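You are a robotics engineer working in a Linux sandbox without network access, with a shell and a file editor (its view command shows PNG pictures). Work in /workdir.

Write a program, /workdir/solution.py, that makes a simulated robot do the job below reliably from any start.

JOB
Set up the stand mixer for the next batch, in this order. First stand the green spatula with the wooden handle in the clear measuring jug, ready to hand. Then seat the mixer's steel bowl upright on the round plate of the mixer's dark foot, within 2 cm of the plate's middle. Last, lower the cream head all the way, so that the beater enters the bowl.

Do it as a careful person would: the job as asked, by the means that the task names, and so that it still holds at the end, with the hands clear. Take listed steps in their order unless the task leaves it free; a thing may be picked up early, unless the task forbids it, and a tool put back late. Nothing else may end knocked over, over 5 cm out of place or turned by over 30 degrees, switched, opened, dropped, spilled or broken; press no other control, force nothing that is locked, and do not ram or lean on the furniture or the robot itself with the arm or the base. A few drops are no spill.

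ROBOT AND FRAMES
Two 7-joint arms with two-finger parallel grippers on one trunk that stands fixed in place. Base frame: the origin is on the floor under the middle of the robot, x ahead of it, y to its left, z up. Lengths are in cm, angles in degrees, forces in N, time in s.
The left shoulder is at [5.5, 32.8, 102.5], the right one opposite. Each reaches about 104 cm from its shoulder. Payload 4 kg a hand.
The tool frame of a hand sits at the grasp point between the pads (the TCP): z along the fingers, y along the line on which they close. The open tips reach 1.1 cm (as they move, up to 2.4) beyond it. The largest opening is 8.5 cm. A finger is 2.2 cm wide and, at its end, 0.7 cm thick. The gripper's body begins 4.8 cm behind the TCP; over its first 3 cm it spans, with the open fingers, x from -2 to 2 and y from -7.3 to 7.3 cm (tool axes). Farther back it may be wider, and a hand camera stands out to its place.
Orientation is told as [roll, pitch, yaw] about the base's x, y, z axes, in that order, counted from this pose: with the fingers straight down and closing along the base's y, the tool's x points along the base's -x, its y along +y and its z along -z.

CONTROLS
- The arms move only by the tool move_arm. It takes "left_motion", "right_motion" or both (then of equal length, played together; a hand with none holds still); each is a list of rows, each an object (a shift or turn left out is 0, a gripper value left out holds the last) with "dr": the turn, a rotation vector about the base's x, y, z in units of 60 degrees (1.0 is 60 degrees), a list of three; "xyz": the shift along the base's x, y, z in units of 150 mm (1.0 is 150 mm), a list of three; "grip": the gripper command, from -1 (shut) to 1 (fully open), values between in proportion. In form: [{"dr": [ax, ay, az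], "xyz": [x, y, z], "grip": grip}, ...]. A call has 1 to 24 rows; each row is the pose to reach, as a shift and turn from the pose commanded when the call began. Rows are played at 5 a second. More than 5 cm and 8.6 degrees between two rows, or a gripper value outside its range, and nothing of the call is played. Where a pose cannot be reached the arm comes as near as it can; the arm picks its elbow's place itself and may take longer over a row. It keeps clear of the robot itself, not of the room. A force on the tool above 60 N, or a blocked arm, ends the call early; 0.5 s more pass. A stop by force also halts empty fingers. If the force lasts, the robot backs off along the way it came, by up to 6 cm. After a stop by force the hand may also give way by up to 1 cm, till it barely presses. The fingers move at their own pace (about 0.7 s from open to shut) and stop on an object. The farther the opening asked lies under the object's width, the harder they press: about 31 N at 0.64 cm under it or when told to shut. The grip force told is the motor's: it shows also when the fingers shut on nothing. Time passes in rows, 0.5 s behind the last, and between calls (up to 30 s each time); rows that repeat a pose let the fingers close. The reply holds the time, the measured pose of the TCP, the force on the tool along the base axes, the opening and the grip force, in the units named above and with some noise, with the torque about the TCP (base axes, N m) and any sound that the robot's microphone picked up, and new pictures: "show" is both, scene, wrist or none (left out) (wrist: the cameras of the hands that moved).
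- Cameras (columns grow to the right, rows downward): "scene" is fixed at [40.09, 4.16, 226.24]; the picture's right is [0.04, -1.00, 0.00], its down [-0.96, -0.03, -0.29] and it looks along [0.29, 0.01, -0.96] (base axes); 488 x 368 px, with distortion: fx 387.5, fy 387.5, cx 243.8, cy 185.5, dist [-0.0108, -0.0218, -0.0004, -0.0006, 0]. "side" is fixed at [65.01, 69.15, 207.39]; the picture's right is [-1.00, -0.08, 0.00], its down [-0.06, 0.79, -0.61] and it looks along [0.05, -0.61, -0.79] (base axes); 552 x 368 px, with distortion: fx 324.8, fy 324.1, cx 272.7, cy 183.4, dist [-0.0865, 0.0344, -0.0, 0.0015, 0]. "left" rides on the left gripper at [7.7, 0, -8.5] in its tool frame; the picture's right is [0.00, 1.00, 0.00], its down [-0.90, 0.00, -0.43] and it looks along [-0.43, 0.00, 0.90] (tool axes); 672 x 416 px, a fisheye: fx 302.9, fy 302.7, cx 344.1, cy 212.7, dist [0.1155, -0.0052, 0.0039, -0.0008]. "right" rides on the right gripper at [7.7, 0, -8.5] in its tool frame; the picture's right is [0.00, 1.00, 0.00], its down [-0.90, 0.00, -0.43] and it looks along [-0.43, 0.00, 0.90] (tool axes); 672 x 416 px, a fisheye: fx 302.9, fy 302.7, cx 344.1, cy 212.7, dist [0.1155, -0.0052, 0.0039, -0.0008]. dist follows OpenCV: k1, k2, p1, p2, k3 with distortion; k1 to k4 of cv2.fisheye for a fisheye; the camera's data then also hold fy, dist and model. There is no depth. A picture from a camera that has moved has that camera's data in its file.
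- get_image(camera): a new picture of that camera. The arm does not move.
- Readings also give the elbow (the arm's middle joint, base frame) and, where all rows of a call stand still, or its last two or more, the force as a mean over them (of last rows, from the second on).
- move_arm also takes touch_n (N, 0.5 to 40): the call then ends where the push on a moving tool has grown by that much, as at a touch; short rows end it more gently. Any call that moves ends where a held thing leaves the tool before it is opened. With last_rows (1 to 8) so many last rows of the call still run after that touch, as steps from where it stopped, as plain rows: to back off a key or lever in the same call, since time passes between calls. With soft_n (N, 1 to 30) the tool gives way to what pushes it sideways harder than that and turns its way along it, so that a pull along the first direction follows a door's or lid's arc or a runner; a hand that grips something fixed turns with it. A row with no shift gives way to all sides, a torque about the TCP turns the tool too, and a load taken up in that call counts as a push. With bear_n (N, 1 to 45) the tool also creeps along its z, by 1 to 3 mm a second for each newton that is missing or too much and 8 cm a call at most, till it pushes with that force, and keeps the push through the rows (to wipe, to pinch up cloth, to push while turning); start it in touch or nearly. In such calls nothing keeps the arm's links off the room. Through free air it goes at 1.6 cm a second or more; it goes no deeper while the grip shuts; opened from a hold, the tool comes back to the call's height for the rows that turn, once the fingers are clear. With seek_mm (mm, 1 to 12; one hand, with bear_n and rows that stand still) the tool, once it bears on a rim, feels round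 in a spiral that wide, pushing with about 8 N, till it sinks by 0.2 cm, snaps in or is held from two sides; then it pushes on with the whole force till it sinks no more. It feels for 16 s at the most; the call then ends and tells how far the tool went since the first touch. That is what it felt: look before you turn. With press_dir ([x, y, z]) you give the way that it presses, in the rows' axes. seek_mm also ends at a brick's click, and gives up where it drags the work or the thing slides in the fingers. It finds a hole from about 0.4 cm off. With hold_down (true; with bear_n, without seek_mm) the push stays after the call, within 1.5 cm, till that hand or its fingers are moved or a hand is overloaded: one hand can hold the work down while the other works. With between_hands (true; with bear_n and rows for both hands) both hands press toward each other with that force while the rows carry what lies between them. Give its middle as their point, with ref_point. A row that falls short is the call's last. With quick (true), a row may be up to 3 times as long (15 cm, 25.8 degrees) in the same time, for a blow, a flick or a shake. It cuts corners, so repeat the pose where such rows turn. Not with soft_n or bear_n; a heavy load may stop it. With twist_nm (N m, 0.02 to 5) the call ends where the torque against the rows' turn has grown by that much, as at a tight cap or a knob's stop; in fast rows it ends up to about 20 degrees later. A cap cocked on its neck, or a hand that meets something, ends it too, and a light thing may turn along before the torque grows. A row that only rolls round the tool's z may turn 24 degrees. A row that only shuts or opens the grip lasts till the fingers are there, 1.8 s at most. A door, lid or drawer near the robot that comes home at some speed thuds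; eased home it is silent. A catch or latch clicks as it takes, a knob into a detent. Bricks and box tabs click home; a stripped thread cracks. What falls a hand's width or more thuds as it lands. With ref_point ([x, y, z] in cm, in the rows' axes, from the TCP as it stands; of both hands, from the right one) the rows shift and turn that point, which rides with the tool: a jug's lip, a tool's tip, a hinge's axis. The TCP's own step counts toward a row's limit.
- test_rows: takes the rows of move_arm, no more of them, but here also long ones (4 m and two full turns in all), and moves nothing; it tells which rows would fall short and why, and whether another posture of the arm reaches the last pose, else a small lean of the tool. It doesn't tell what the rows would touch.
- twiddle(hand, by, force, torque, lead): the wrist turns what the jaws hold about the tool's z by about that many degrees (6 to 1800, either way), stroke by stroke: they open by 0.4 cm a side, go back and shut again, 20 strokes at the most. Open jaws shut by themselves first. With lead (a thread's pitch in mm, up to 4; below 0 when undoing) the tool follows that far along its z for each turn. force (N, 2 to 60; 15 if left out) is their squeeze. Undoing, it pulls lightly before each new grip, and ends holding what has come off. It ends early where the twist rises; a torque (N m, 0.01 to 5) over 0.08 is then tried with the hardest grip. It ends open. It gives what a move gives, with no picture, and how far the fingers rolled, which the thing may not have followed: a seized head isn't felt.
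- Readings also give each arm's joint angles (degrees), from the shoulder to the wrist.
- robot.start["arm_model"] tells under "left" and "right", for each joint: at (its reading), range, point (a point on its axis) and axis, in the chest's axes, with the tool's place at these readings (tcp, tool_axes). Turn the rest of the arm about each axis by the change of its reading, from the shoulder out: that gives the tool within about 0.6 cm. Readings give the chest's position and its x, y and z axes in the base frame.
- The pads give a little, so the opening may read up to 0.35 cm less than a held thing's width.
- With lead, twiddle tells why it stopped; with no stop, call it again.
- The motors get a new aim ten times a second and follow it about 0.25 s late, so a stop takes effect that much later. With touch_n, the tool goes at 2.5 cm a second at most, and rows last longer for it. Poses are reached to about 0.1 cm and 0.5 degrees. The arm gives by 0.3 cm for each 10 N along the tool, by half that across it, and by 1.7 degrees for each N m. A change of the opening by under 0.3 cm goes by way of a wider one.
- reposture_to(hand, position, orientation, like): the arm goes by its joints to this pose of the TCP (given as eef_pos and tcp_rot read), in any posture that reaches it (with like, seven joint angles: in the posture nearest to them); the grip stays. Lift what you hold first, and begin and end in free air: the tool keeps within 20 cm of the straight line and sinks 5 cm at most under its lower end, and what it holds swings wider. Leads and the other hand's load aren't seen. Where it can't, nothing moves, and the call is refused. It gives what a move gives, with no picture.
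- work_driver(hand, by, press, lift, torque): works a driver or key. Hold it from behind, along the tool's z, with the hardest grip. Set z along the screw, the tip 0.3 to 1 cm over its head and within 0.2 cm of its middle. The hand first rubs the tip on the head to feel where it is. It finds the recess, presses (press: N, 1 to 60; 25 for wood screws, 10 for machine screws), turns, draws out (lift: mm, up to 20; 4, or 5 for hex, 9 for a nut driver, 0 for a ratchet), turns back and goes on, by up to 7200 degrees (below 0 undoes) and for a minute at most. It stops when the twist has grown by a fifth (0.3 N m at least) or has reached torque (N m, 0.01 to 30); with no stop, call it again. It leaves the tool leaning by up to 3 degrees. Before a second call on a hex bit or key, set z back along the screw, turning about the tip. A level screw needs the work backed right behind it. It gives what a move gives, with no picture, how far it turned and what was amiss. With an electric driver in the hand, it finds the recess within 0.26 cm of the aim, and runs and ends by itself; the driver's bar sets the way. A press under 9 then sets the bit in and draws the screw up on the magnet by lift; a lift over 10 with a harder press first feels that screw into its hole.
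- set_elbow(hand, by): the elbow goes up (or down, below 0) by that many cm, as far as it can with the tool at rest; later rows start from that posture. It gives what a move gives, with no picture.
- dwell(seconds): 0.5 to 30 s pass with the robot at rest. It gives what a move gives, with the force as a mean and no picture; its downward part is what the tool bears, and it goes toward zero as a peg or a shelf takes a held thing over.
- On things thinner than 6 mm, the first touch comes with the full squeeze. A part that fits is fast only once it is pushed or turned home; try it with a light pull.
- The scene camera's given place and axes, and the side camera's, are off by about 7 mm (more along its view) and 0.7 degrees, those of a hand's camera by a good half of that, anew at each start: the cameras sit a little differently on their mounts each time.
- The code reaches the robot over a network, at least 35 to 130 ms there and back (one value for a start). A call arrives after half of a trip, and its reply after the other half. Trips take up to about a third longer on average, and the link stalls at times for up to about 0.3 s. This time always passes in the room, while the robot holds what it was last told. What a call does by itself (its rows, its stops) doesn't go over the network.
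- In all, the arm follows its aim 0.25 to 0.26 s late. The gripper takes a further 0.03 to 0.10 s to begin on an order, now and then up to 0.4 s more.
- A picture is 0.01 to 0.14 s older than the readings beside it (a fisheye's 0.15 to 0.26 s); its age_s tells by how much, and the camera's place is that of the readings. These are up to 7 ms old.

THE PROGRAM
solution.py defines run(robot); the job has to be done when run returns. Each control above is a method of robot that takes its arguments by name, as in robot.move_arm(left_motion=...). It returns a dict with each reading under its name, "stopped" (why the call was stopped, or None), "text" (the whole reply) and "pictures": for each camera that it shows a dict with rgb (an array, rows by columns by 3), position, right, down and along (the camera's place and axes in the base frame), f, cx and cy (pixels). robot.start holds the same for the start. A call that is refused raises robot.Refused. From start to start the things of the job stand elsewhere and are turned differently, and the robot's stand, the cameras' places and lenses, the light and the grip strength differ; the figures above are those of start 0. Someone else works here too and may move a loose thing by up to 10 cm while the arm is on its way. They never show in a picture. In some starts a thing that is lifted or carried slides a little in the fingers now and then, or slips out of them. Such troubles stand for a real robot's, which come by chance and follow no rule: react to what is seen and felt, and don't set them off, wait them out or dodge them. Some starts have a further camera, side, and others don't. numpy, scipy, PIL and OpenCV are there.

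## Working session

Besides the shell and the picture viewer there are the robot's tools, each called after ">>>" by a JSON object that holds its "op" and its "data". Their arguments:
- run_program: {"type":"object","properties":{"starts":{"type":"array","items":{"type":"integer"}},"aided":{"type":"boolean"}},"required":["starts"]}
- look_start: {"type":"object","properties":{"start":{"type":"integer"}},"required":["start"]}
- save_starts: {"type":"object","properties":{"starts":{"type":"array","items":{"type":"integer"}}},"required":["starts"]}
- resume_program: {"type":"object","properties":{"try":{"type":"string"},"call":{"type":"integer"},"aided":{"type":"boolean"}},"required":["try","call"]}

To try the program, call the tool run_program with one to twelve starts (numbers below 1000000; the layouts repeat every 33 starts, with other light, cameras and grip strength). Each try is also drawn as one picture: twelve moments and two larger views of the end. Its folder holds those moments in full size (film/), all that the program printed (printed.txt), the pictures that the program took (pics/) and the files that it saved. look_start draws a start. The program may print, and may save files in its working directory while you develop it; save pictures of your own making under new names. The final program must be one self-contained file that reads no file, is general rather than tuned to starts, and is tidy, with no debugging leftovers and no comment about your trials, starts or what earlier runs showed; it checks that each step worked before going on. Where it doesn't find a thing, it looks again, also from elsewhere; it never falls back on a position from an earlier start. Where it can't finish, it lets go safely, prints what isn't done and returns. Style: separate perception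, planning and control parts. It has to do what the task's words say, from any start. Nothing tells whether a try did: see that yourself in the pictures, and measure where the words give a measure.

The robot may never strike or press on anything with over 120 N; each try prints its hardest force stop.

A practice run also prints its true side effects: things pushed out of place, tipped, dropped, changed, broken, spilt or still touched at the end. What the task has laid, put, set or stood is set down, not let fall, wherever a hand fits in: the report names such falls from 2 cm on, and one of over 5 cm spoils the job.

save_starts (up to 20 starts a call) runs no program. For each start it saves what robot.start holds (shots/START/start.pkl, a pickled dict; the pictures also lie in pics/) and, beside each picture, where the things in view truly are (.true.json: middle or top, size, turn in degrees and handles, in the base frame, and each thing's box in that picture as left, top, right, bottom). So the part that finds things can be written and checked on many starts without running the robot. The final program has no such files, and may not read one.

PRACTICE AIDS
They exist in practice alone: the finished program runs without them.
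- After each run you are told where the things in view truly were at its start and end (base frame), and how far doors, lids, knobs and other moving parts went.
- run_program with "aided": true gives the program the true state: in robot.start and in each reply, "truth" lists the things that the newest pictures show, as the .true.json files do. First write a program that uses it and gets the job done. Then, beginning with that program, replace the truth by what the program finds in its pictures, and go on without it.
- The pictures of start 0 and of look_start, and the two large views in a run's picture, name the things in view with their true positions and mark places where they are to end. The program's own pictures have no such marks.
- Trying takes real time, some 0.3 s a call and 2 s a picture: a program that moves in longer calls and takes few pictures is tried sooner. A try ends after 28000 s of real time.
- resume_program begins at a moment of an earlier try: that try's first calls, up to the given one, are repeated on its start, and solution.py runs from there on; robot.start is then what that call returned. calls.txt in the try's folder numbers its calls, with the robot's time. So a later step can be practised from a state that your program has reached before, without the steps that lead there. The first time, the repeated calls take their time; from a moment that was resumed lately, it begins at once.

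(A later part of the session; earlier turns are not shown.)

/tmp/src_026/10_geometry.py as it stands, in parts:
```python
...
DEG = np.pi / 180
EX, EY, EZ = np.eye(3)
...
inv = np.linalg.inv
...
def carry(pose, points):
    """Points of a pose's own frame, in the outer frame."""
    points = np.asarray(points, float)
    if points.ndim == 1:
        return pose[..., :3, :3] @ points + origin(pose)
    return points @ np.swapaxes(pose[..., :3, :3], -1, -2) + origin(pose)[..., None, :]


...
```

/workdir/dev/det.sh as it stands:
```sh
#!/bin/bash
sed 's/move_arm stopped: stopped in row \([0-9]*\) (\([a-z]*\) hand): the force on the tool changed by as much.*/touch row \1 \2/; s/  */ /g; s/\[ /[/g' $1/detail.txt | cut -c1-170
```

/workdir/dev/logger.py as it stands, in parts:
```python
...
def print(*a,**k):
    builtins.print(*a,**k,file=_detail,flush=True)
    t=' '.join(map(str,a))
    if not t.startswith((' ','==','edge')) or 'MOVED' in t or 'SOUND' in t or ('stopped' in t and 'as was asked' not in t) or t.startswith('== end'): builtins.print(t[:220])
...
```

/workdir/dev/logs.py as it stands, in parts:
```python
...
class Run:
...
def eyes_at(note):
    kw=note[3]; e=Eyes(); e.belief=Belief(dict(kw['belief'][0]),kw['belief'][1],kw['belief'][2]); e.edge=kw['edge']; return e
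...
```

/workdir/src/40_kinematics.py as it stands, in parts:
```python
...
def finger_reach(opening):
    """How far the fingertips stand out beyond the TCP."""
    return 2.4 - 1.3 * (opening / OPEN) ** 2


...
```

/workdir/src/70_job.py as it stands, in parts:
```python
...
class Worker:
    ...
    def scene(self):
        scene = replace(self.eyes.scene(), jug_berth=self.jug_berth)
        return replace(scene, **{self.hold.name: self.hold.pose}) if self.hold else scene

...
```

View /workdir/runs/027_start85/film.png

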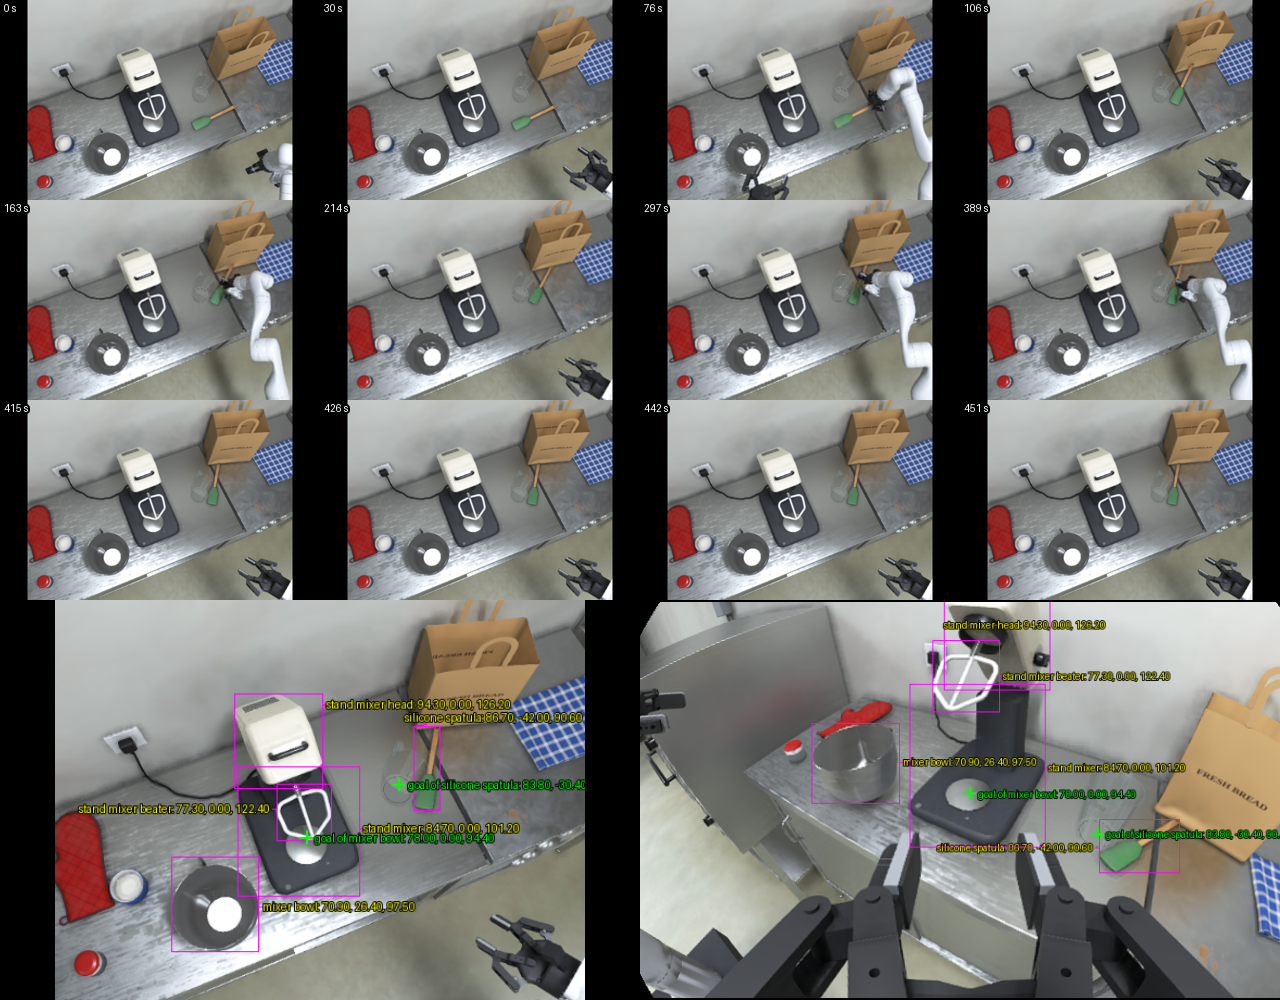

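```bash
cd /workdir; for d in runs/027_*; do cp $d/log.pkl data/$(basename $d).pkl; done; dev/det.sh runs/027_start85 | head -130
```

```text
== survey call 0 t=0 cpu=0
 find mixer v4+4 True s0.57 0.8s [77.83 0.34 90. ] yaw -0 tilt 0 err [0.13 0.34 0. ] 0.0deg
 find bowl v4+4 True s0.49 0.9s [69.14 26.52 90.04] yaw -0 tilt 0 err [0.1 0.12 0.04] 0.2deg
 find bag v4+4 True s0.57 0.8s [94.38 -56.34 90.04] yaw 180 tilt 0 
 map_room bag v4+4 s0.57 1.0s [94.38 -56.34 90.04] yaw 180 tilt 0 
 jug_places v4+4 s0.00 2.6s [[83.47 -30.67] [83.86 -48.08] [83.81 -65.19] [69.46 -23.92]] 
 spot_jug jug v8+4 True s0.34 0.3s [83.09 -31.14 90.09] yaw 0 tilt 0 err [-0.31 -0.14 0.09] 0.0deg
== stand_spatula call 25 t=39 cpu=7
 find spatula v12+4 True s0.57 2.8s [68.57 -33.1 90.67] yaw 94 tilt 0 err [-0.33 -0.4 0.02] 0.1deg
 track jug v12+4 True s0.21 0.5s [83.21 -31.37 90.05] yaw 3 tilt 0 err [-0.19 -0.37 0.05] 0.0deg
 track spatula v16+1 True s0.64 0.4s [68.77 -32.64 90.7 ] yaw 94 tilt 0 err [-0.13 0.06 0.05] 0.0deg
 track spatula v17+1 True s0.63 0.2s [68.79 -32.61 90.69] yaw 94 tilt 0 err [-0.11 0.09 0.04] 0.0deg
 track spatula v18+1 True s0.54 0.1s [68.74 -32.64 90.69] yaw 94 tilt 0 err [-0.16 0.06 0.04] 0.0deg
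 in_hand spatula v19+1 s0.60 0.2s [68.71 -32.7 96.25] yaw 94 tilt 1 err [-0.09 0. 0.15] 0.6deg
 track jug v20+4 True s0.26 0.4s [83.33 -30.87 90.04] yaw 2 tilt 0 err [-0.07 0.13 0.04] 0.0deg
 [54] move_arm stopped: stopped in row 24 (right hand): the held thing left the tool; the commanded pose is now the measured one
Trouble: the right arm stopped: stopped in row 24 (right hand): the held thing left the tool; the commanded pose is now the measured one.
== stand_spatula call 56 t=91 cpu=16
 find spatula v24+4 True s0.54 3.2s [84.09 -45.79 92.44] yaw 130 tilt 10 shifted [15.37 -14.33 2.44] err [-0.31 0.01 0.54] 0.1deg
 track jug v24+4 True s0.21 0.4s [83.19 -30.99 90.06] yaw 1 tilt 0 err [-0.21 0.01 0.06] 0.0deg
Trouble: neither hand can get at the spatula.
== stand_spatula call 66 t=102 cpu=20
 find spatula v28+4 True s0.55 3.3s [84.15 -45.82 92.36] yaw 130 tilt 10 err [-0.25 -0.02 0.46] 0.2deg
 track jug v28+4 True s0.22 0.4s [83.2 -31.02 90.06] yaw 1 tilt 0 err [-0.2 -0.02 0.06] 0.0deg
 track spatula v32+1 True s0.60 0.4s [84.51 -45.84 92.34] yaw 130 tilt 10 err [0.11 -0.04 0.44] 0.0deg
 track spatula v33+1 True s0.62 0.2s [84.48 -45.88 92.32] yaw 130 tilt 10 err [0.08 -0.08 0.42] 0.1deg
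 track spatula v34+1 True s0.49 0.3s [84.5 -45.94 92.29] yaw 130 tilt 10 err [0.1 -0.14 0.39] 0.0deg
Trouble: the spatula isn't in the fingers.
== stand_spatula call 87 t=136 cpu=25
 find spatula v35+4 True s0.54 3.2s [84.27 -45.77 92.2 ] yaw 129 tilt 9 shifted [-0.23 0.17 2.2 ] err [-0.13 -0.07 0.3 ] 0.8deg
 track jug v35+4 True s0.22 0.4s [83.27 -30.97 90.05] yaw 0 tilt 0 err [-0.13 0.03 0.05] 0.0deg
 track spatula v39+1 True s0.61 0.4s [84.54 -45.74 92.16] yaw 129 tilt 10 err [0.14 -0.04 0.26] 1.1deg
 track spatula v40+1 True s0.61 0.2s [84.52 -45.82 92.16] yaw 129 tilt 10 err [0.12 -0.12 0.26] 1.1deg
 track spatula v41+1 True s0.48 0.3s [84.52 -45.85 92.12] yaw 129 tilt 9 err [0.12 -0.15 0.22] 1.1deg
 [107] move_arm stopped: stopped in row 1 (right hand): the held thing left the tool; the commanded pose is now the measured one
Trouble: the spatula isn't in the fingers.
== stand_spatula call 109 t=170 cpu=31
 find spatula v42+4 True s0.57 3.1s [84.59 -45.67 91.4 ] yaw 130 tilt 6 shifted [0.06 0.18 1.4 ] err [-0.01 0.03 0.2 ] 0.2deg
 track jug v42+4 True s0.23 0.4s [83.38 -30.91 90.05] yaw 0 tilt 0 err [-0.02 0.09 0.05] 0.0deg
Trouble: neither hand can get at the spatula.
== stand_spatula call 117 t=178 cpu=35
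 find spatula v46+4 True s0.57 3.1s [84.56 -45.66 91.4 ] yaw 130 tilt 6 err [-0.04 0.04 0.2 ] 0.2deg
 track jug v46+4 True s0.22 0.5s [83.37 -30.9 90.05] yaw 0 tilt 0 err [-0.03 0.1 0.05] 0.0deg
 track spatula v50+1 True s0.57 0.2s [84.66 -45.72 91.43] yaw 130 tilt 6 err [0.06 -0.02 0.23] 0.1deg
 track spatula v51+1 True s0.57 0.3s [84.58 -45.8 91.42] yaw 130 tilt 6 err [-0.02 -0.1 0.22] 0.1deg
 track spatula v52+1 True s0.56 0.2s [84.65 -45.69 91.41] yaw 130 tilt 6 err [0.05 0.01 0.21] 0.0deg
 [133] touch row 3 right
 track spatula v53+1 True s0.46 0.3s [84.37 -46.04 90.74] yaw 127 tilt 0 err [0.07 -0.14 0.09] 0.4deg
Trouble: the spatula isn't in the fingers.
== stand_spatula call 137 t=208 cpu=40
 find spatula v54+4 True s0.59 4.6s [84.91 -45.31 90.69] yaw 128 tilt 0 shifted [0.54 0.72 0.69] err [0.11 0.19 0.04] 0.0deg
 track jug v54+4 True s0.21 0.7s [83.54 -30.76 90.02] yaw 0 tilt 0 err [0.14 0.14 0.02] 0.0deg
 track spatula v58+1 True s0.57 0.3s [84.97 -45.48 90.69] yaw 128 tilt 0 err [0.17 0.02 0.04] 0.3deg
 track spatula v59+1 True s0.57 0.3s [84.97 -45.53 90.69] yaw 128 tilt 0 err [0.17 -0.03 0.04] 0.3deg
 track spatula v60+1 True s0.50 0.3s [85.07 -45.52 90.69] yaw 128 tilt 0 err [0.17 -0.12 0.04] 0.2deg
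Trouble: the spatula isn't in the fingers.
== stand_spatula call 158 t=241 cpu=47
 find spatula v61+4 True s0.59 4.2s [85.41 -44.64 90.65] yaw 131 tilt 0 shifted [0.33 0.87 0.65] err [0.11 0.06 0. ] 0.6deg
 track jug v61+4 True s0.21 0.4s [83.74 -30.65 90.02] yaw 0 tilt 0 err [0.14 0.05 0.02] 0.0deg
 track spatula v65+1 True s0.59 0.3s [85.55 -44.7 90.62] yaw 131 tilt 0 err [0.25 0. -0.03] 0.5deg
 track spatula v66+1 True s0.58 0.4s [85.5 -44.7 90.59] yaw 131 tilt 0 err [0.2 0. -0.06] 0.5deg
 [175] touch row 3 right
 track spatula v67+1 True s0.53 0.3s [85.58 -44.73 90.62] yaw 130 tilt 0 err [0.28 -0.13 -0.03] 0.5deg
Trouble: the spatula isn't in the fingers.
== stand_spatula call 179 t=274 cpu=54
 find spatula v68+4 True s0.59 4.1s [85.78 -43.97 90.67] yaw 134 tilt 0 shifted [0.2 0.76 0.67] err [0.08 0.03 0.02] 0.0deg
 track jug v68+4 True s0.21 0.6s [83.87 -30.55 90.02] yaw 0 tilt 0 err [0.17 0.15 0.02] 0.0deg
 track spatula v72+1 True s0.60 0.5s [85.93 -44.02 90.65] yaw 134 tilt 0 err [0.23 -0.02 0. ] 0.0deg
 track spatula v73+1 True s0.61 0.4s [85.89 -43.99 90.66] yaw 134 tilt 0 err [0.19 0.01 0.01] 0.0deg
 [196] touch row 3 right
Trouble: the fingers met something on their way to the spatula.
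== stand_spatula call 197 t=303 cpu=61
 find spatula v74+4 True s0.57 2.6s [85.8 -43.87 90.65] yaw 134 tilt 0 err [0.1 0.03 -0. ] 0.0deg
 track jug v74+4 True s0.21 0.4s [83.95 -30.49 90.03] yaw 0 tilt 0 err [0.25 0.21 0.03] 0.0deg
 track spatula v78+1 True s0.61 0.3s [85.81 -43.92 90.62] yaw 134 tilt 0 err [0.11 -0.02 -0.03] 0.1deg
 track spatula v79+1 True s0.61 0.3s [85.85 -43.89 90.62] yaw 134 tilt 0 err [0.15 0.01 -0.03] 0.1deg
 [214] touch row 3 right
Trouble: the fingers met something on their way to the spatula.
== stand_spatula call 215 t=330 cpu=65
 find spatula v80+4 True s0.57 2.5s [85.79 -43.83 90.64] yaw 134 tilt 0 err [0.09 0.07 -0.01] 0.1deg
 track jug v80+4 True s0.21 0.4s [83.94 -30.48 90.03] yaw 0 tilt 0 err [0.24 0.22 0.03] 0.0deg
 track spatula v84+1 True s0.62 0.4s [85.83 -43.88 90.62] yaw 134 tilt 0 err [0.13 0.02 -0.03] 0.2deg
 track spatula v85+1 True s0.61 0.3s [85.83 -43.88 90.63] yaw 134 tilt 0 err [0.13 0.02 -0.02] 0.2deg
 track spatula v86+1 True s0.51 0.3s [85.96 -43.86 90.63] yaw 134 tilt 0 err [0.16 0.04 -0.02] 0.1deg
Trouble: the spatula isn't in the fingers.
== stand_spatula call 236 t=362 cpu=70
 find spatula v87+4 True s0.58 3.1s [86.1 -43.11 90.63] yaw 138 tilt 0 err [-0. 0.09 -0.02] 0.3deg
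 track jug v87+4 True s0.17 0.6s [83.91 -30.38 90.04] yaw 0 tilt 0 err [0.21 0.22 0.04] 0.0deg
 track spatula v91+1 True s0.62 0.3s [86.19 -43.05 90.61] yaw 138 tilt 0 err [0.09 0.15 -0.04] 0.2deg
 track spatula v92+1 True s0.61 0.3s [86.19 -43.05 90.61] yaw 138 tilt 0 err [0.09 0.15 -0.04] 0.1deg
 track spatula v93+1 True s0.53 0.3s [86.28 -43.06 90.61] yaw 138 tilt 0 err [0.18 0.04 -0.04] 0.0deg
Trouble: the spatula isn't in the fingers.
== stand_spatula call 257 t=394 cpu=76
 find spatula v94+4 True s0.55 3.1s [86.76 -41.79 90.63] yaw 145 tilt 0 shifted [0.49 1.27 0.63] err [0.06 0.21 -0.02] 0.1deg
 track jug v94+4 True s0.21 0.5s [84.01 -30.21 90.04] yaw 0 tilt 0 err [0.21 0.19 0.04] 0.0deg
Trouble: neither hand can get at the spatula.
== stand_spatula call 265 t=402 cpu=80
 find spatula v98+4 True s0.55 2.8s [86.73 -41.79 90.61] yaw 145 tilt 0 err [0.03 0.21 -0.04] 0.2deg
 track jug v98+4 True s0.20 0.4s [84. -30.16 90.05] yaw -0 tilt 0 err [0.2 0.24 0.05] 0.0deg
Trouble: neither hand can get at the spatula.
== stand_spatula call 269 t=402 cpu=83
 find spatula v102+4 True s0.54 3.7s [86.71 -41.76 90.6 ] yaw 145 tilt 0 err [0.01 0.24 -0.05] 0.2deg
 track jug v102+4 True s0.20 0.5s [84. -30.13 90.06] yaw -0 tilt 0 err [0.2 0.27 0.06] 0.0deg
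Trouble: neither hand can get at the spatula.
== stand_spatula call 273 t=402 cpu=88
 find spatula v106+4 True s0.54 3.1s [86.68 -41.73 90.6 ] yaw 145 tilt 0 err [-0.02 0.27 -0.05] 0.3deg
 track jug v106+4 True s0.20 0.4s [83.99 -30.09 90.07] yaw -0 tilt 0 err [0.19 0.31 0.07] 0.0deg
Trouble: neither hand can get at the spatula.
== stand_spatula call 277 t=402 cpu=92
 find spatula v110+4 True s0.54 3.1s [86.67 -41.71 90.6 ] yaw 145 tilt 0 err [-0.03 0.29 -0.05] 0.3deg
 track jug v110+4 True s0.20 0.4s [83.99 -30.08 90.07] yaw -1 tilt 0 err [0.19 0.32 0.07] 0.0deg
Trouble: neither hand can get at the spatula.
== stand_spatula call 281 t=402 cpu=95
 find spatula v114+4 True s0.55 2.5s [86.67 -41.67 90.6 ] yaw 145 tilt 0 err [-0.03 0.33 -0.05] 0.2deg
 track jug v114+4 True s0.19 0.4s [84.01 -30.06 90.08] yaw -1 tilt 0 err [0.21 0.34 0.08] 0.0deg
Trouble: neither hand can get at the spatula.
== stand_spatula call 285 t=402 cpu=98
 find spatula v118+4 True s0.54 2.6s [86.65 -41.64 90.59] yaw 145 tilt 0 err [-0.05 0.36 -0.06] 0.1deg
 track jug v118+4 True s0.20 0.4s [83.98 -30.03 90.09] yaw -1 tilt 0 err [0.18 0.37 0.09] 0.0deg
Trouble: neither hand can get at the spatula.
== stand_spatula call 289 t=402 cpu=102
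 find spatula v122+4 True s0.54 2.9s [86.63 -41.62 90.59] yaw 145 tilt 0 err [-0.07 0.38 -0.06] 0.2deg
 track jug v122+4 True s0.19 0.4s [83.95 -30.02 90.1 ] yaw -2 tilt 0 err [0.15 0.38 0.1 ] 0.0deg
Trouble: neither hand can get at the spatula.
== stand_spatula call 293 t=402 cpu=105
 find spatula v126+4 True s0.54 3.0s [86.62 -41.58 90.59] yaw 145 tilt 0 err [-0.08 0.42 -0.06] 0.2deg
 track jug v126+4 True s0.19 0.5s [83.94 -30. 90.11] yaw -2 tilt 0 err [0.14 0.4 0.11] 0.0deg
Trouble: neither hand can get at the spatula.
== stand_spatula call 297 t=402 cpu=109
 find spatula v130+4 True s0.54 3.2s [86.61 -41.56 90.59] yaw 145 tilt 0 err [-0.09 0.44 -0.06] 0.2deg
```

```bash
cd /workdir; cat dev/show.py; python3 dev/show.py 027_start85:21,22,25,26,27,34,53,67,130
```

```text
# show.py run:idx ... -> dev/t.png
exec(open('/workdir/dev/logs.py').read())
ims=[]
for a in sys.argv[1:]:
    n,ii=a.split(':'); r=Run(n)
    for i in map(int,ii.split(',')):
        im=r.img(i); cv2.putText(im,f'{n} {i} {r.raw[i]["camera"]}',(4,16),0,.5,(0,0,255),2); 
        c=np.zeros((416,672,3),np.uint8); c[:min(416,im.shape[0]),:min(672,im.shape[1])]=im[:416,:672]; ims.append(c)
while len(ims)%2: ims.append(ims[0]*0)
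cv2.imwrite('dev/t.png',np.vstack([np.hstack(ims[i:i+2]) for i in range(0,len(ims),2)]))
```

View /workdir/dev/t.png

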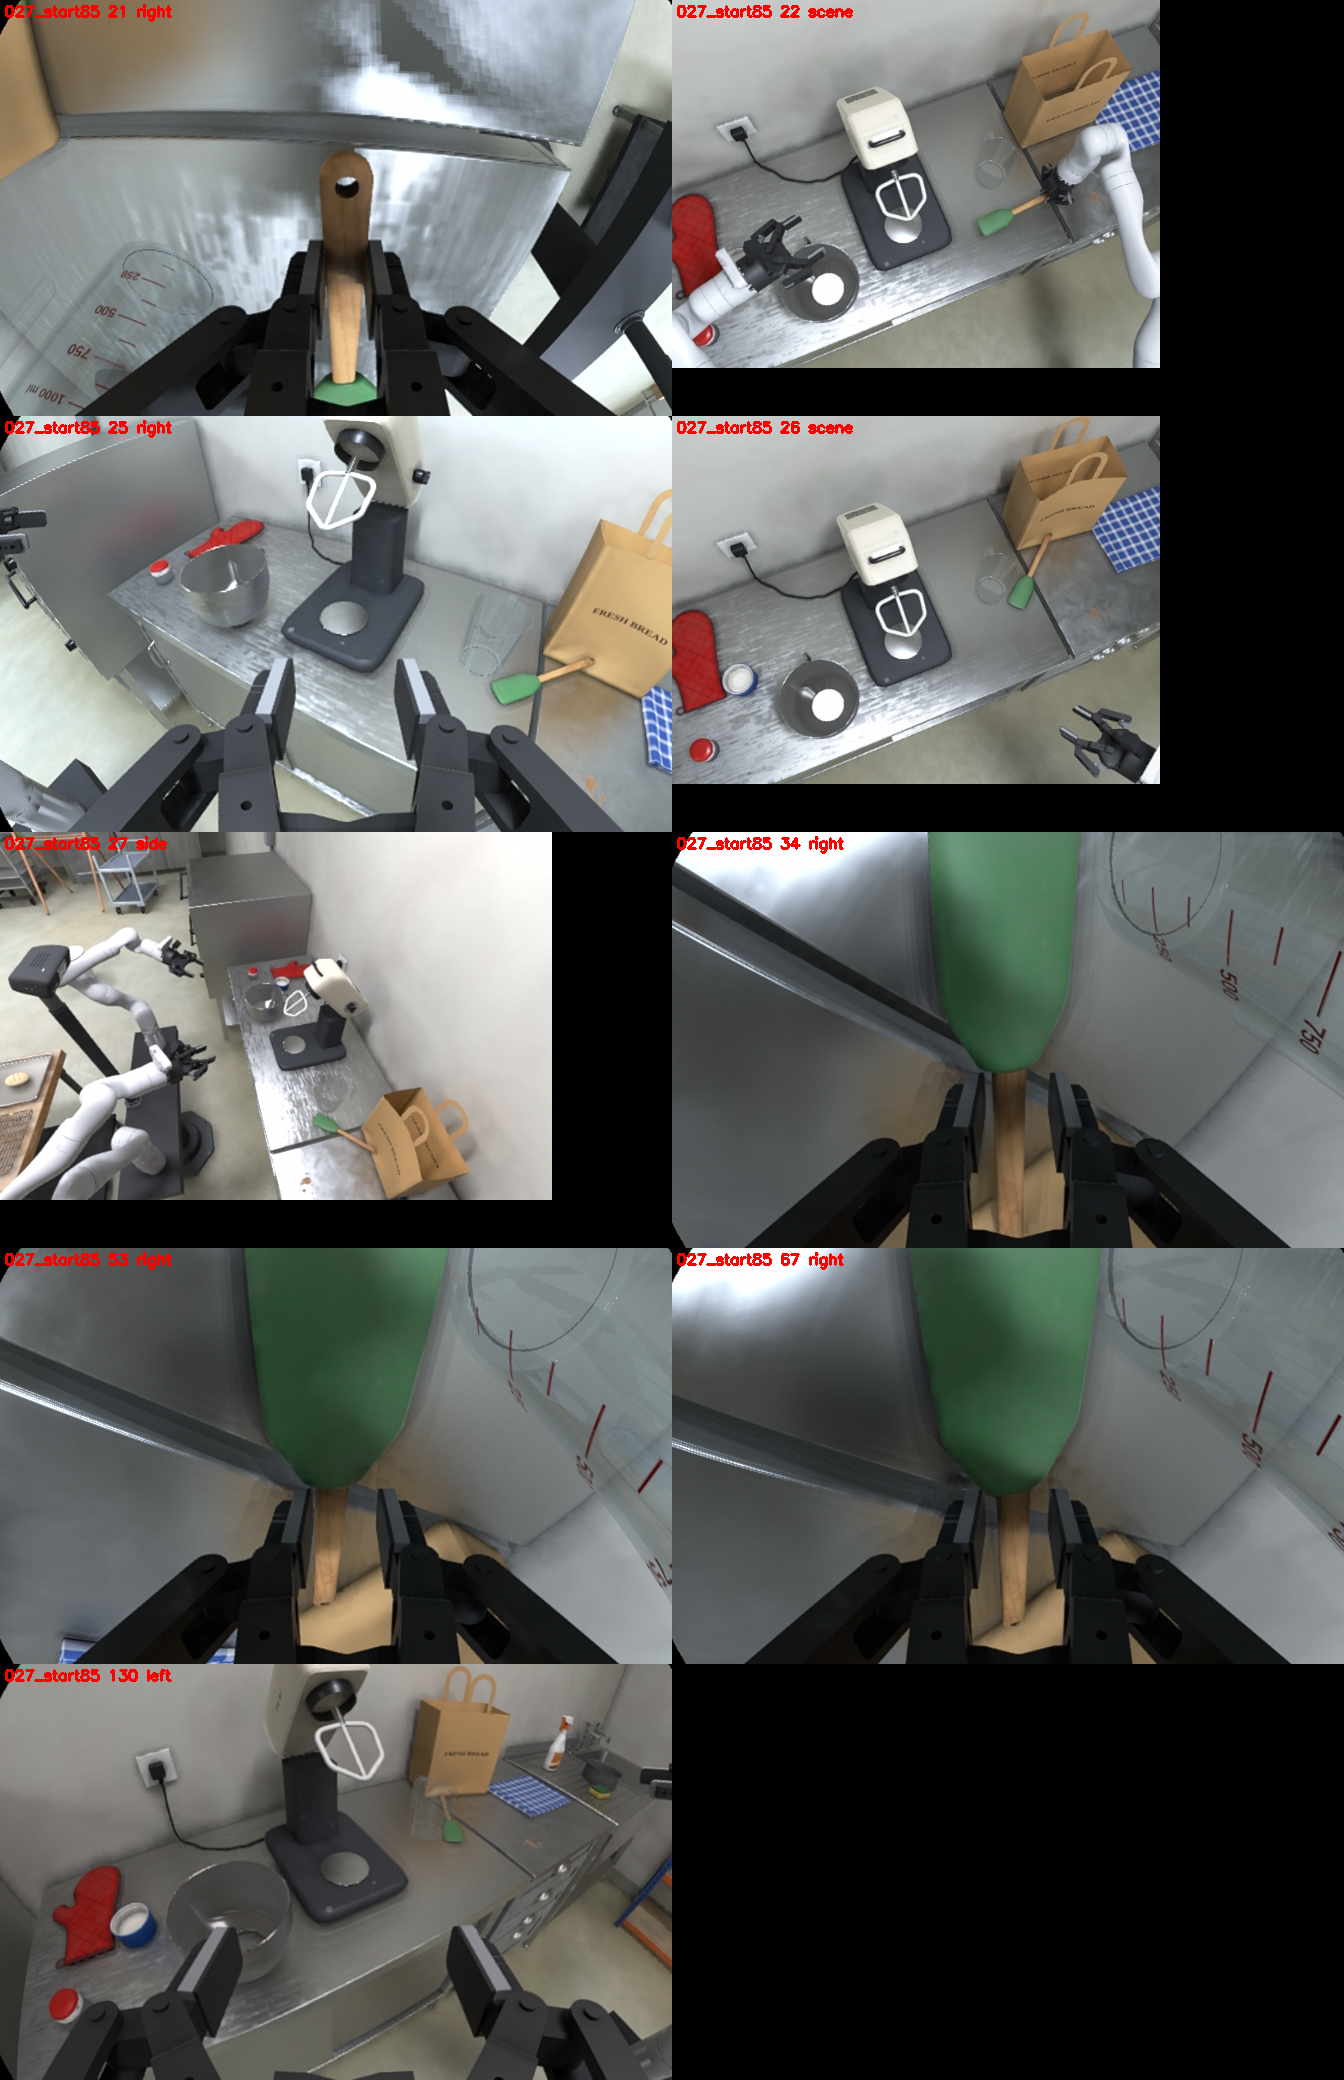

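```bash
cd /workdir; cat > dev/w2.py <<'E'
exec(open('/workdir/dev/why_lib.py').read())
r=Run(sys.argv[1])
for vn in map(int,sys.argv[2:]):
    note=[n for n in r.notes if n[0]=='track spatula' and n[1][0]==vn][0]
    e=eyes_at(note); sp=e.scene().spatula; tool=r.raw[vn]['tools'][r.raw[vn]['camera']]
    rel=inv(sp)@tool; tips=carry(tool,EZ*finger_reach(1.8)); op=r.raw[vn]['own'][0]
    cs=np.array([(x,s*(op/2+t),finger_reach(op)) for x in (-1.1,1.1) for s in (-1,1) for t in (0,.7)])
    print(vn,'own',op,'tips in spatula',carry(inv(sp),tips).round(2),'z',tips[2].round(2),'lowest',carry(tool,cs)[:,2].min().round(2),'tool z in sp',rel[:3,2].round(2),'tool y',rel[:3,1].round(2), 'tilt %.0f roll %.0f'%(np.arctan2(rel[0,2],-rel[2,2])/DEG,np.arcsin(rel[2,1])/DEG))
E
OMP_NUM_THREADS=1 python3 dev/w2.py 027_start85 18 34 41 53 60 67 86 93; dev/det.sh runs/027_start80 | head -70
```

```text
18 own 4.44 tips in spatula [-8.5  -0.1  -0.45] z 90.24 lowest 90.34 tool z in sp [ 0.18  0.   -0.98] tool y [-0.  1.  0.] tilt 10 roll 0
34 own 2.82 tips in spatula [ 1.89 -0.09  0.29] z 92.32 lowest 91.39 tool z in sp [ 0.   -0.32 -0.95] tool y [-0.   -0.95  0.32] tilt 0 roll 19
41 own 2.8 tips in spatula [ 1.81  0.16 -0.06] z 91.83 lowest 90.91 tool z in sp [-0.   -0.33 -0.95] tool y [ 0.   -0.95  0.33] tilt -0 roll 19
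53 own 2.8 tips in spatula [2.07 0.   0.48] z 91.71 lowest 90.85 tool z in sp [-0.26 -0.2  -0.95] tool y [-0.   -0.98  0.2 ] tilt -15 roll 12
60 own 2.85 tips in spatula [2.07 0.09 0.24] z 90.93 lowest 90.15 tool z in sp [-0.26 -0.27 -0.93] tool y [ 0.   -0.96  0.27] tilt -16 roll 16
67 own 2.78 tips in spatula [2.01 0.14 0.47] z 91.05 lowest 90.01 tool z in sp [-0.26 -0.39 -0.88] tool y [-0.   -0.91  0.4 ] tilt -17 roll 24
86 own 2.81 tips in spatula [1.97 0.25 0.43] z 91.06 lowest 90.01 tool z in sp [-0.26 -0.39 -0.88] tool y [-0.   -0.91  0.41] tilt -16 roll 24
93 own 2.79 tips in spatula [1.95 0.32 0.45] z 91.06 lowest 90.01 tool z in sp [-0.26 -0.39 -0.88] tool y [ 0.   -0.91  0.41] tilt -16 roll 24
== survey call 0 t=0 cpu=0
 find mixer v4+4 True s0.57 0.8s [77.39 4.93 90.01] yaw 0 tilt 0 err [-0.31 -0.07 0.01] 0.1deg
 find bowl v4+4 True s0.55 1.0s [86.24 33.58 89.99] yaw -2 tilt 0 err [-0.19 -0.17 -0.02] 1.5deg
 find bag v4+4 True s0.59 0.7s [94.24 -51.45 90.04] yaw -1 tilt 0 
 map_room bag v4+4 s0.59 1.0s [94.24 -51.45 90.04] yaw -1 tilt 0 
 jug_places v4+4 s0.00 2.4s [[61.33 -29.21] [85.36 52.04] [106.14 23.26] [92.4 76.46]] 
 spot_jug jug v8+4 True s0.31 0.2s [61.36 -28.85 90.02] yaw -0 tilt 0 err [-0.04 0.25 0.02] 0.0deg
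== stand_spatula call 24 t=40 cpu=7
 find spatula v12+4 True s0.58 3.6s [57.55 -0.88 90.77] yaw 95 tilt 0 err [-0.25 0.12 0.12] 0.3deg
 track jug v12+4 True s0.31 0.4s [61.19 -28.95 90. ] yaw 3 tilt 0 err [-0.21 0.15 0. ] 0.0deg
 track spatula v16+1 True s0.65 0.1s [57.67 -1.16 90.78] yaw 95 tilt 0 err [-0.13 -0.16 0.13] 0.0deg
 track spatula v17+1 True s0.65 0.1s [57.7 -1.17 90.78] yaw 95 tilt 0 err [-0.1 -0.17 0.13] 0.1deg
 track spatula v18+1 True s0.64 0.0s [57.7 -1.11 90.79] yaw 95 tilt 0 err [-0.1 -0.11 0.14] 0.1deg
 in_hand spatula v19+1 s0.62 0.2s [57.68 -1.16 96.04] yaw 94 tilt 2 err [-0.02 -0.16 0.24] 0.5deg
 [45] touch row 3 right
Trouble: the spatula can't be stood in the jug with this grip.
== stand_spatula call 47 t=78 cpu=14
 find spatula v20+4 True s0.58 3.6s [60.57 7.78 90.67] yaw 74 tilt 0 err [-0.03 -0.12 0.02] 0.3deg
 track jug v20+4 True s0.30 0.4s [61.42 -29.33 89.98] yaw 4 tilt 0 err [0.02 -0.23 -0.02] 0.0deg
 track spatula v24+1 True s0.67 0.2s [60.44 7.67 90.69] yaw 74 tilt 0 err [-0.16 -0.23 0.04] 0.2deg
 track spatula v25+1 True s0.66 0.2s [60.44 7.67 90.68] yaw 74 tilt 0 err [-0.16 -0.23 0.03] 0.1deg
 track spatula v26+1 True s0.63 0.2s [60.47 7.66 90.68] yaw 74 tilt 0 err [-0.13 -0.24 0.03] 0.1deg
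Trouble: the spatula isn't in the fingers.
== stand_spatula call 73 t=122 cpu=23
 find spatula v28+4 True s0.57 3.6s [60.01 6.94 90.7 ] yaw 75 tilt 0 shifted [-0.47 -0.6 0.7 ] err [-0.09 -0.16 0.05] 0.2deg
 track jug v28+4 True s0.29 0.4s [61.4 -29.36 89.95] yaw 3 tilt 0 err [0. -0.26 -0.05] 0.0deg
 track spatula v32+1 True s0.67 0.2s [59.91 6.84 90.7 ] yaw 75 tilt 0 err [-0.19 -0.26 0.05] 0.3deg
 track spatula v33+1 True s0.66 0.3s [59.99 6.85 90.7 ] yaw 75 tilt 0 err [-0.11 -0.25 0.05] 0.2deg
 track spatula v34+1 True s0.64 0.2s [59.97 6.88 90.71] yaw 75 tilt 0 err [-0.13 -0.22 0.06] 0.2deg
 [96] move_arm stopped: stopped in row 2 (right hand): the held thing left the tool; the commanded pose is now the measured one
Trouble: the right arm stopped: stopped in row 2 (right hand): the held thing left the tool; the commanded pose is now the measured one.
== stand_spatula call 98 t=165 cpu=31
 find spatula v35+4 True s0.57 3.6s [59.75 6.86 90.66] yaw 75 tilt 0 err [-0.15 -0.14 0.01] 0.4deg
 track jug v35+4 True s0.26 0.4s [61.37 -29.4 89.93] yaw 3 tilt 0 err [-0.03 -0.3 -0.07] 0.0deg
 track spatula v39+1 True s0.66 0.2s [59.68 6.77 90.67] yaw 75 tilt 0 err [-0.22 -0.23 0.02] 0.4deg
 track spatula v40+1 True s0.66 0.2s [59.71 6.78 90.67] yaw 75 tilt 0 err [-0.19 -0.22 0.02] 0.4deg
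 track spatula v41+1 True s0.63 0.2s [59.64 6.79 90.68] yaw 75 tilt 0 err [-0.26 -0.21 0.03] 0.4deg
 in_hand spatula v42+1 s0.60 0.2s [59.64 6.76 96.32] yaw 75 tilt 1 err [-0.16 -0.24 0.12] 0.4deg
 track jug v43+4 True s0.20 0.4s [61.48 -29.43 89.95] yaw 3 tilt 0 err [0.08 -0.33 -0.05] 0.0deg
 in_hand spatula v47+4 s0.44 0.5s [60.7 -29.12 122.41] yaw -119 tilt 90 err [-0.1 -0.12 0.31] 0.0deg
 stays jug v47+4 True s0.13 0.3s [61.61 -29.4 89.95] yaw 4 tilt 0 err [0.21 -0.3 -0.05] 0.0deg
 in_hand spatula v51+4 s0.43 0.6s [61. -29.02 121.79] yaw -74 tilt 90 err [-0.1 -0.12 0.19] 0.0deg
 stays jug v51+4 True s0.13 0.5s [61.66 -29.37 89.95] yaw 4 tilt 0 err [0.26 -0.27 -0.05] 0.0deg
 [140] touch row 7 right
 stays jug v55+3 True s0.10 0.4s [61.66 -29.37 89.95] yaw 4 tilt 0 err [0.26 -0.27 -0.05] 0.0deg
 [144] touch row 2 right
 find spatula v58+4 True s0.53 5.1s [65.16 -31.18 103.05] yaw 150 tilt 69 shifted [3.45 -1.86 0.04] err [-0.04 -0.08 0.25] 0.0deg
 track jug v58+4 True s0.24 0.5s [61.37 -29.35 89.95] yaw 3 tilt 0 err [0.07 -0.35 -0.05] 0.0deg
== seat_bowl call 154 t=241 cpu=50
 find mixer v62+4 True s0.57 1.8s [77.68 4.93 89.92] yaw -0 tilt 0 err [-0.02 -0.07 -0.08] 0.2deg
 find bowl v62+4 True s0.55 1.5s [86.36 33.58 89.91] yaw -1 tilt 0 err [-0.07 -0.17 -0.09] 1.1deg
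 track bowl v66+4 True s0.58 0.8s [86.38 33.59 89.9 ] yaw -1 tilt 0 err [-0.05 -0.13 -0.11] 0.5deg
 see_bowl_handle bowl v66+4 s0.00 0.3s [86.37 33.59 89.9 ] yaw 0 tilt 0 err [-0.05 -0.11 -0.11] 0.1deg
 track bowl v70+1 True s0.60 0.3s [86.39 33.75 89.92] yaw 0 tilt 0 err [-0.03 0.05 -0.09] 0.3deg
 track bowl v71+1 True s0.60 0.3s [86.4 33.63 89.91] yaw 0 tilt 0 err [-0.04 -0.07 -0.09] 0.4deg
 track bowl v72+1 True s0.52 0.1s [86.43 33.62 89.91] yaw 0 tilt 0 err [-0.01 -0.07 -0.09] 0.4deg
 in_hand bowl v73+4 s0.48 1.1s [84.53 32.19 90.81] yaw 4 tilt 7 shifted [-2. -1.41 -1.57] err [0.02 -0.1 -0.23] 3.5deg
 track mixer v73+4 True s0.51 1.7s [77.69 4.95 89.92] yaw -0 tilt 0 err [-0.01 -0.05 -0.08] 0.1deg
 [180] move_arm stopped: stopped in row 20 (left hand): the held thing left the tool; the commanded pose is now the measured one
Trouble: the left arm stopped: stopped in row 20 (left hand): the held thing left the tool; the commanded pose is now the measured one.
== seat_bowl call 182 t=286 cpu=62
 find mixer v77+4 True s0.56 1.4s [77.72 4.93 89.92] yaw -0 tilt 0 err [0.02 -0.07 -0.08] 0.1deg
 find bowl v77+4 True s0.35 2.9s [71.48 21.94 92.96] yaw 29 tilt 43 shifted [-5.97 -1.97 2.96] err [-0.22 1.66 -0.56] 70.6deg <<<<<<
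 track bowl v81+1 True s0.63 0.2s [71.29 22.02 92.96] yaw 28 tilt 44 err [-0.39 1.74 -0.58] 70.4deg <<<<<<
 track bowl v82+1 True s0.64 0.2s [71.29 21.98 92.97] yaw 28 tilt 44 err [-0.39 1.7 -0.57] 70.4deg <<<<<<
 track bowl v83+1 True s0.70 0.1s [71.3 22.04 92.95] yaw 28 tilt 43 err [-0.39 1.75 -0.59] 70.0deg <<<<<<
 [203] move_arm stopped: stopped in row 2 (left hand): the held thing left the tool; the commanded pose is now the measured one
Trouble: the left arm stopped: stopped in row 2 (left hand): the held thing left the tool; the commanded pose is now the measured one.
== seat_bowl call 205 t=319 cpu=68
 find mixer v84+4 True s0.55 1.3s [77.63 4.94 89.93] yaw -0 tilt 0 err [-0.07 -0.06 -0.07] 0.1deg
```

```bash
cd /workdir; cat src/20_shapes.py; cat dev/logger.py; cat dev/shallow.py
```

```text
# ======================================================================================
# Shapes of the things
# ======================================================================================

WORKTOP = 90.0

# Mixer: the origin is on the worktop under the plate's middle, x points to the column.
PLATE_RADIUS, PLATE_TOP = 5.5, 4.05
HINGE = vec(20.5, 0, 23.2)
HEAD_RAISED = 50 * DEG
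# Head: the origin is on the hinge, with the mixer's axes when it is down.
BAR = vec(-30.2, 0, 5.7)
BAR_HALF = 3.2

# Bowl and jug: the origin is under the middle, x points to the handle.
BOWL_RADIUS, BOWL_HEIGHT = 9.9, 15.1
BOWL_MIDDLE = EX * 0.9      # halfway from its axis to the middle of its outline with the handle
BELLY = EZ * 8.6            # the middle of its round lower part
PROPPED = 42 * DEG          # its tilt when it has tipped and rests on its handle
HANGING = 50 * DEG          # its tilt when it hangs freely by its lip
JUG_RADIUS, JUG_HEIGHT, JUG_FLOOR = 5.9, 14.6, 0.45
JUG_HANDLE = 10.4           # how far from its axis the handle reaches

# Spatula: the origin is in its middle, x points to the blade's tip, z out of its flat side.
SPATULA_HALF, SPATULA_MID = 13.3, 0.65
SPATULA_TIP = EX * SPATULA_HALF


def standing(x, y, yaw=0.0, height=0.0):
    """The pose of a thing that stands level on, or `height` over, the worktop."""
    return shift(vec(x, y, WORKTOP + height)) @ about(EZ, yaw)


def head_pose(mixer, angle):
    return mixer @ shift(HINGE) @ about(EY, angle)


def off_centre(bowl, mixer):
    return apart(carry(bowl, BOWL_MIDDLE), origin(mixer))


def leans(bowl):
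    return bowl[2, 2] < np.cos(15 * DEG)


def righted(bowl):
    """The pose of the bowl after it has rocked upright on its belly."""
    return shift(carry(bowl, BELLY)) @ about(EZ, yaw_of(bowl)) @ shift(-BELLY)


def is_seated(bowl, mixer, tolerance):
    """Whether the bowl is upright on the plate, with its axis and its outline's middle within the tolerance."""
    middles = carry(bowl, np.outer([0, 2], BOWL_MIDDLE))
    return apart(middles, origin(mixer)).max() < tolerance and bowl[2, 2] > np.cos(6 * DEG)


def stands_in(spatula, jug):
    """Whether the spatula stands with its blade down in the jug."""
    tip = carry(spatula, SPATULA_TIP)
    return apart(tip, origin(jug)) < JUG_RADIUS and tip[2] < WORKTOP + 4 and spatula[2, 0] < -0.7


@dataclass
class Scene:
    """What is known of the workplace. None stands for a thing that hasn't been found."""
    mixer: np.ndarray = None
    head_angle: float = HEAD_RAISED
    bowl: np.ndarray = None
    jug: np.ndarray = None
    jug_berth: float = JUG_HANDLE   # the clear handle hardly shows, so the arms keep this far off all round
    spatula: np.ndarray = None
    bag: np.ndarray = None
    edge: np.ndarray = None         # on the worktop's front edge, x pointing across the worktop

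# ---------------- dev: logging
import pickle, time
np.set_printoptions(precision=2,suppress=True,linewidth=160)
import builtins
_detail=open('detail.txt','w')
def print(*a,**k):
    builtins.print(*a,**k,file=_detail,flush=True)
    t=' '.join(map(str,a))
    if not t.startswith((' ','==','edge')) or 'MOVED' in t or 'SOUND' in t or ('stopped' in t and 'as was asked' not in t) or t.startswith('== end'): builtins.print(t[:220])
class Log:
    def __init__(s): s.views=[]; s.notes=[]; s.truth={}
    def note(s,what,views,**kw): s.notes.append((what,[v.number for v in views],dict(s.truth),kw))
    def save(s): pickle.dump((s.views,s.notes),open('log.pkl','wb'))
LOG=Log()
_view=Rig.view
def view(self,camera,picture):
    v=_view(self,camera,picture); v.number=len(LOG.views)
    own=[h.opening for h in self.hands if h.name==camera]
    d={k:x for k,x in picture.items() if k!='rgb'}; d['png']=cv2.imencode('.png',np.asarray(picture['rgb']))[1].tobytes()
    LOG.views.append(dict(camera=camera,picture=d,balls=np.vstack([h.balls for h in self.hands if h.name!=camera]),own=own,truth=dict(LOG.truth),tools={h.name:h.tool for h in self.hands},q={h.name:h.posture for h in self.hands},clock=self.robot.clock))
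    return v
Rig.view=view
class Spy:
    def __init__(s,robot): s.r=robot; s.start=robot.start; s.Refused=robot.Refused; s.n=0; s.take(robot.start); s.clock=0
    def take(s,r):
        t=r.get('truth')
        if isinstance(t,dict): t=t.get('things',t)
        for x in t or []: LOG.truth[x['name']]=x
        s.clock=r.get('clock',getattr(s,'clock',0))
    def __getattr__(s,k):
        def f(**kw):
            s.n+=1
            try: r=getattr(s.r,k)(**kw)
            except s.Refused as e: print(f'   [{s.n}] refused {k}',str(e)[:150]); raise
            s.take(r)
            if r.get('stopped'): print(f'   [{s.n}] {k} stopped:',r['stopped'][:200])
            if 'icrophone' in r.get('text','') or 'sound' in r.get('text',''): print(f'   [{s.n}] SOUND',[l for l in r['text'].split('\n') if 'icrophone' in l or 'sound' in l])
            return r
        return f
def timed(name):
    f=getattr(Job,name)
    def g(self,*a,**k):
        print(f'== {name} call {self.rig.robot.n} t={self.rig.robot.clock:.0f} cpu={time.process_time():.0f}'); return f(self,*a,**k)
    g.__name__=name; setattr(Job,name,g)
for n in ('survey','stand_spatula','seat_bowl','lower_head'): timed(n)
_run=run
def run(robot):
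    if hasattr(Eyes,'truth'): Eyes.truth=LOG.truth
    spy=Spy(robot)
    try: _run(spy)
    finally: LOG.save(); print(f'== end call {spy.n} t={spy.clock:.0f} cpu={time.process_time():.0f} pictures {len(LOG.views)}')

# ---- dev test: the first grip on the bowl is too shallow; the spatula is skipped
_ra=Worker.reach_around; _first=[True]
def _reach(hand,name,plan):
    if name=='bowl' and _first:
        _first.pop(); tips=carry(plan.poses['grasp'],EZ*2.4)
        plan.poses['grasp']=shift(EZ*(WORKTOP+14.0-tips[2]))@plan.poses['grasp']
    _ra(hand,name,plan)
Worker.reach_around=staticmethod(_reach)
def stand_spatula(self): self.eyes.find('spatula',self.locate())
Job.stand_spatula=stand_spatula
_pu=Worker.pick_up; _lift=[True]
def _pick(self,hand,name,planning):
    _pu(self,hand,name,planning)
    if name=='bowl' and _lift:
        _lift.pop(); hand.glide([shift(EZ*8)@hand.tool],touch=None)
Worker.pick_up=_pick
ATTEMPTS=7
```

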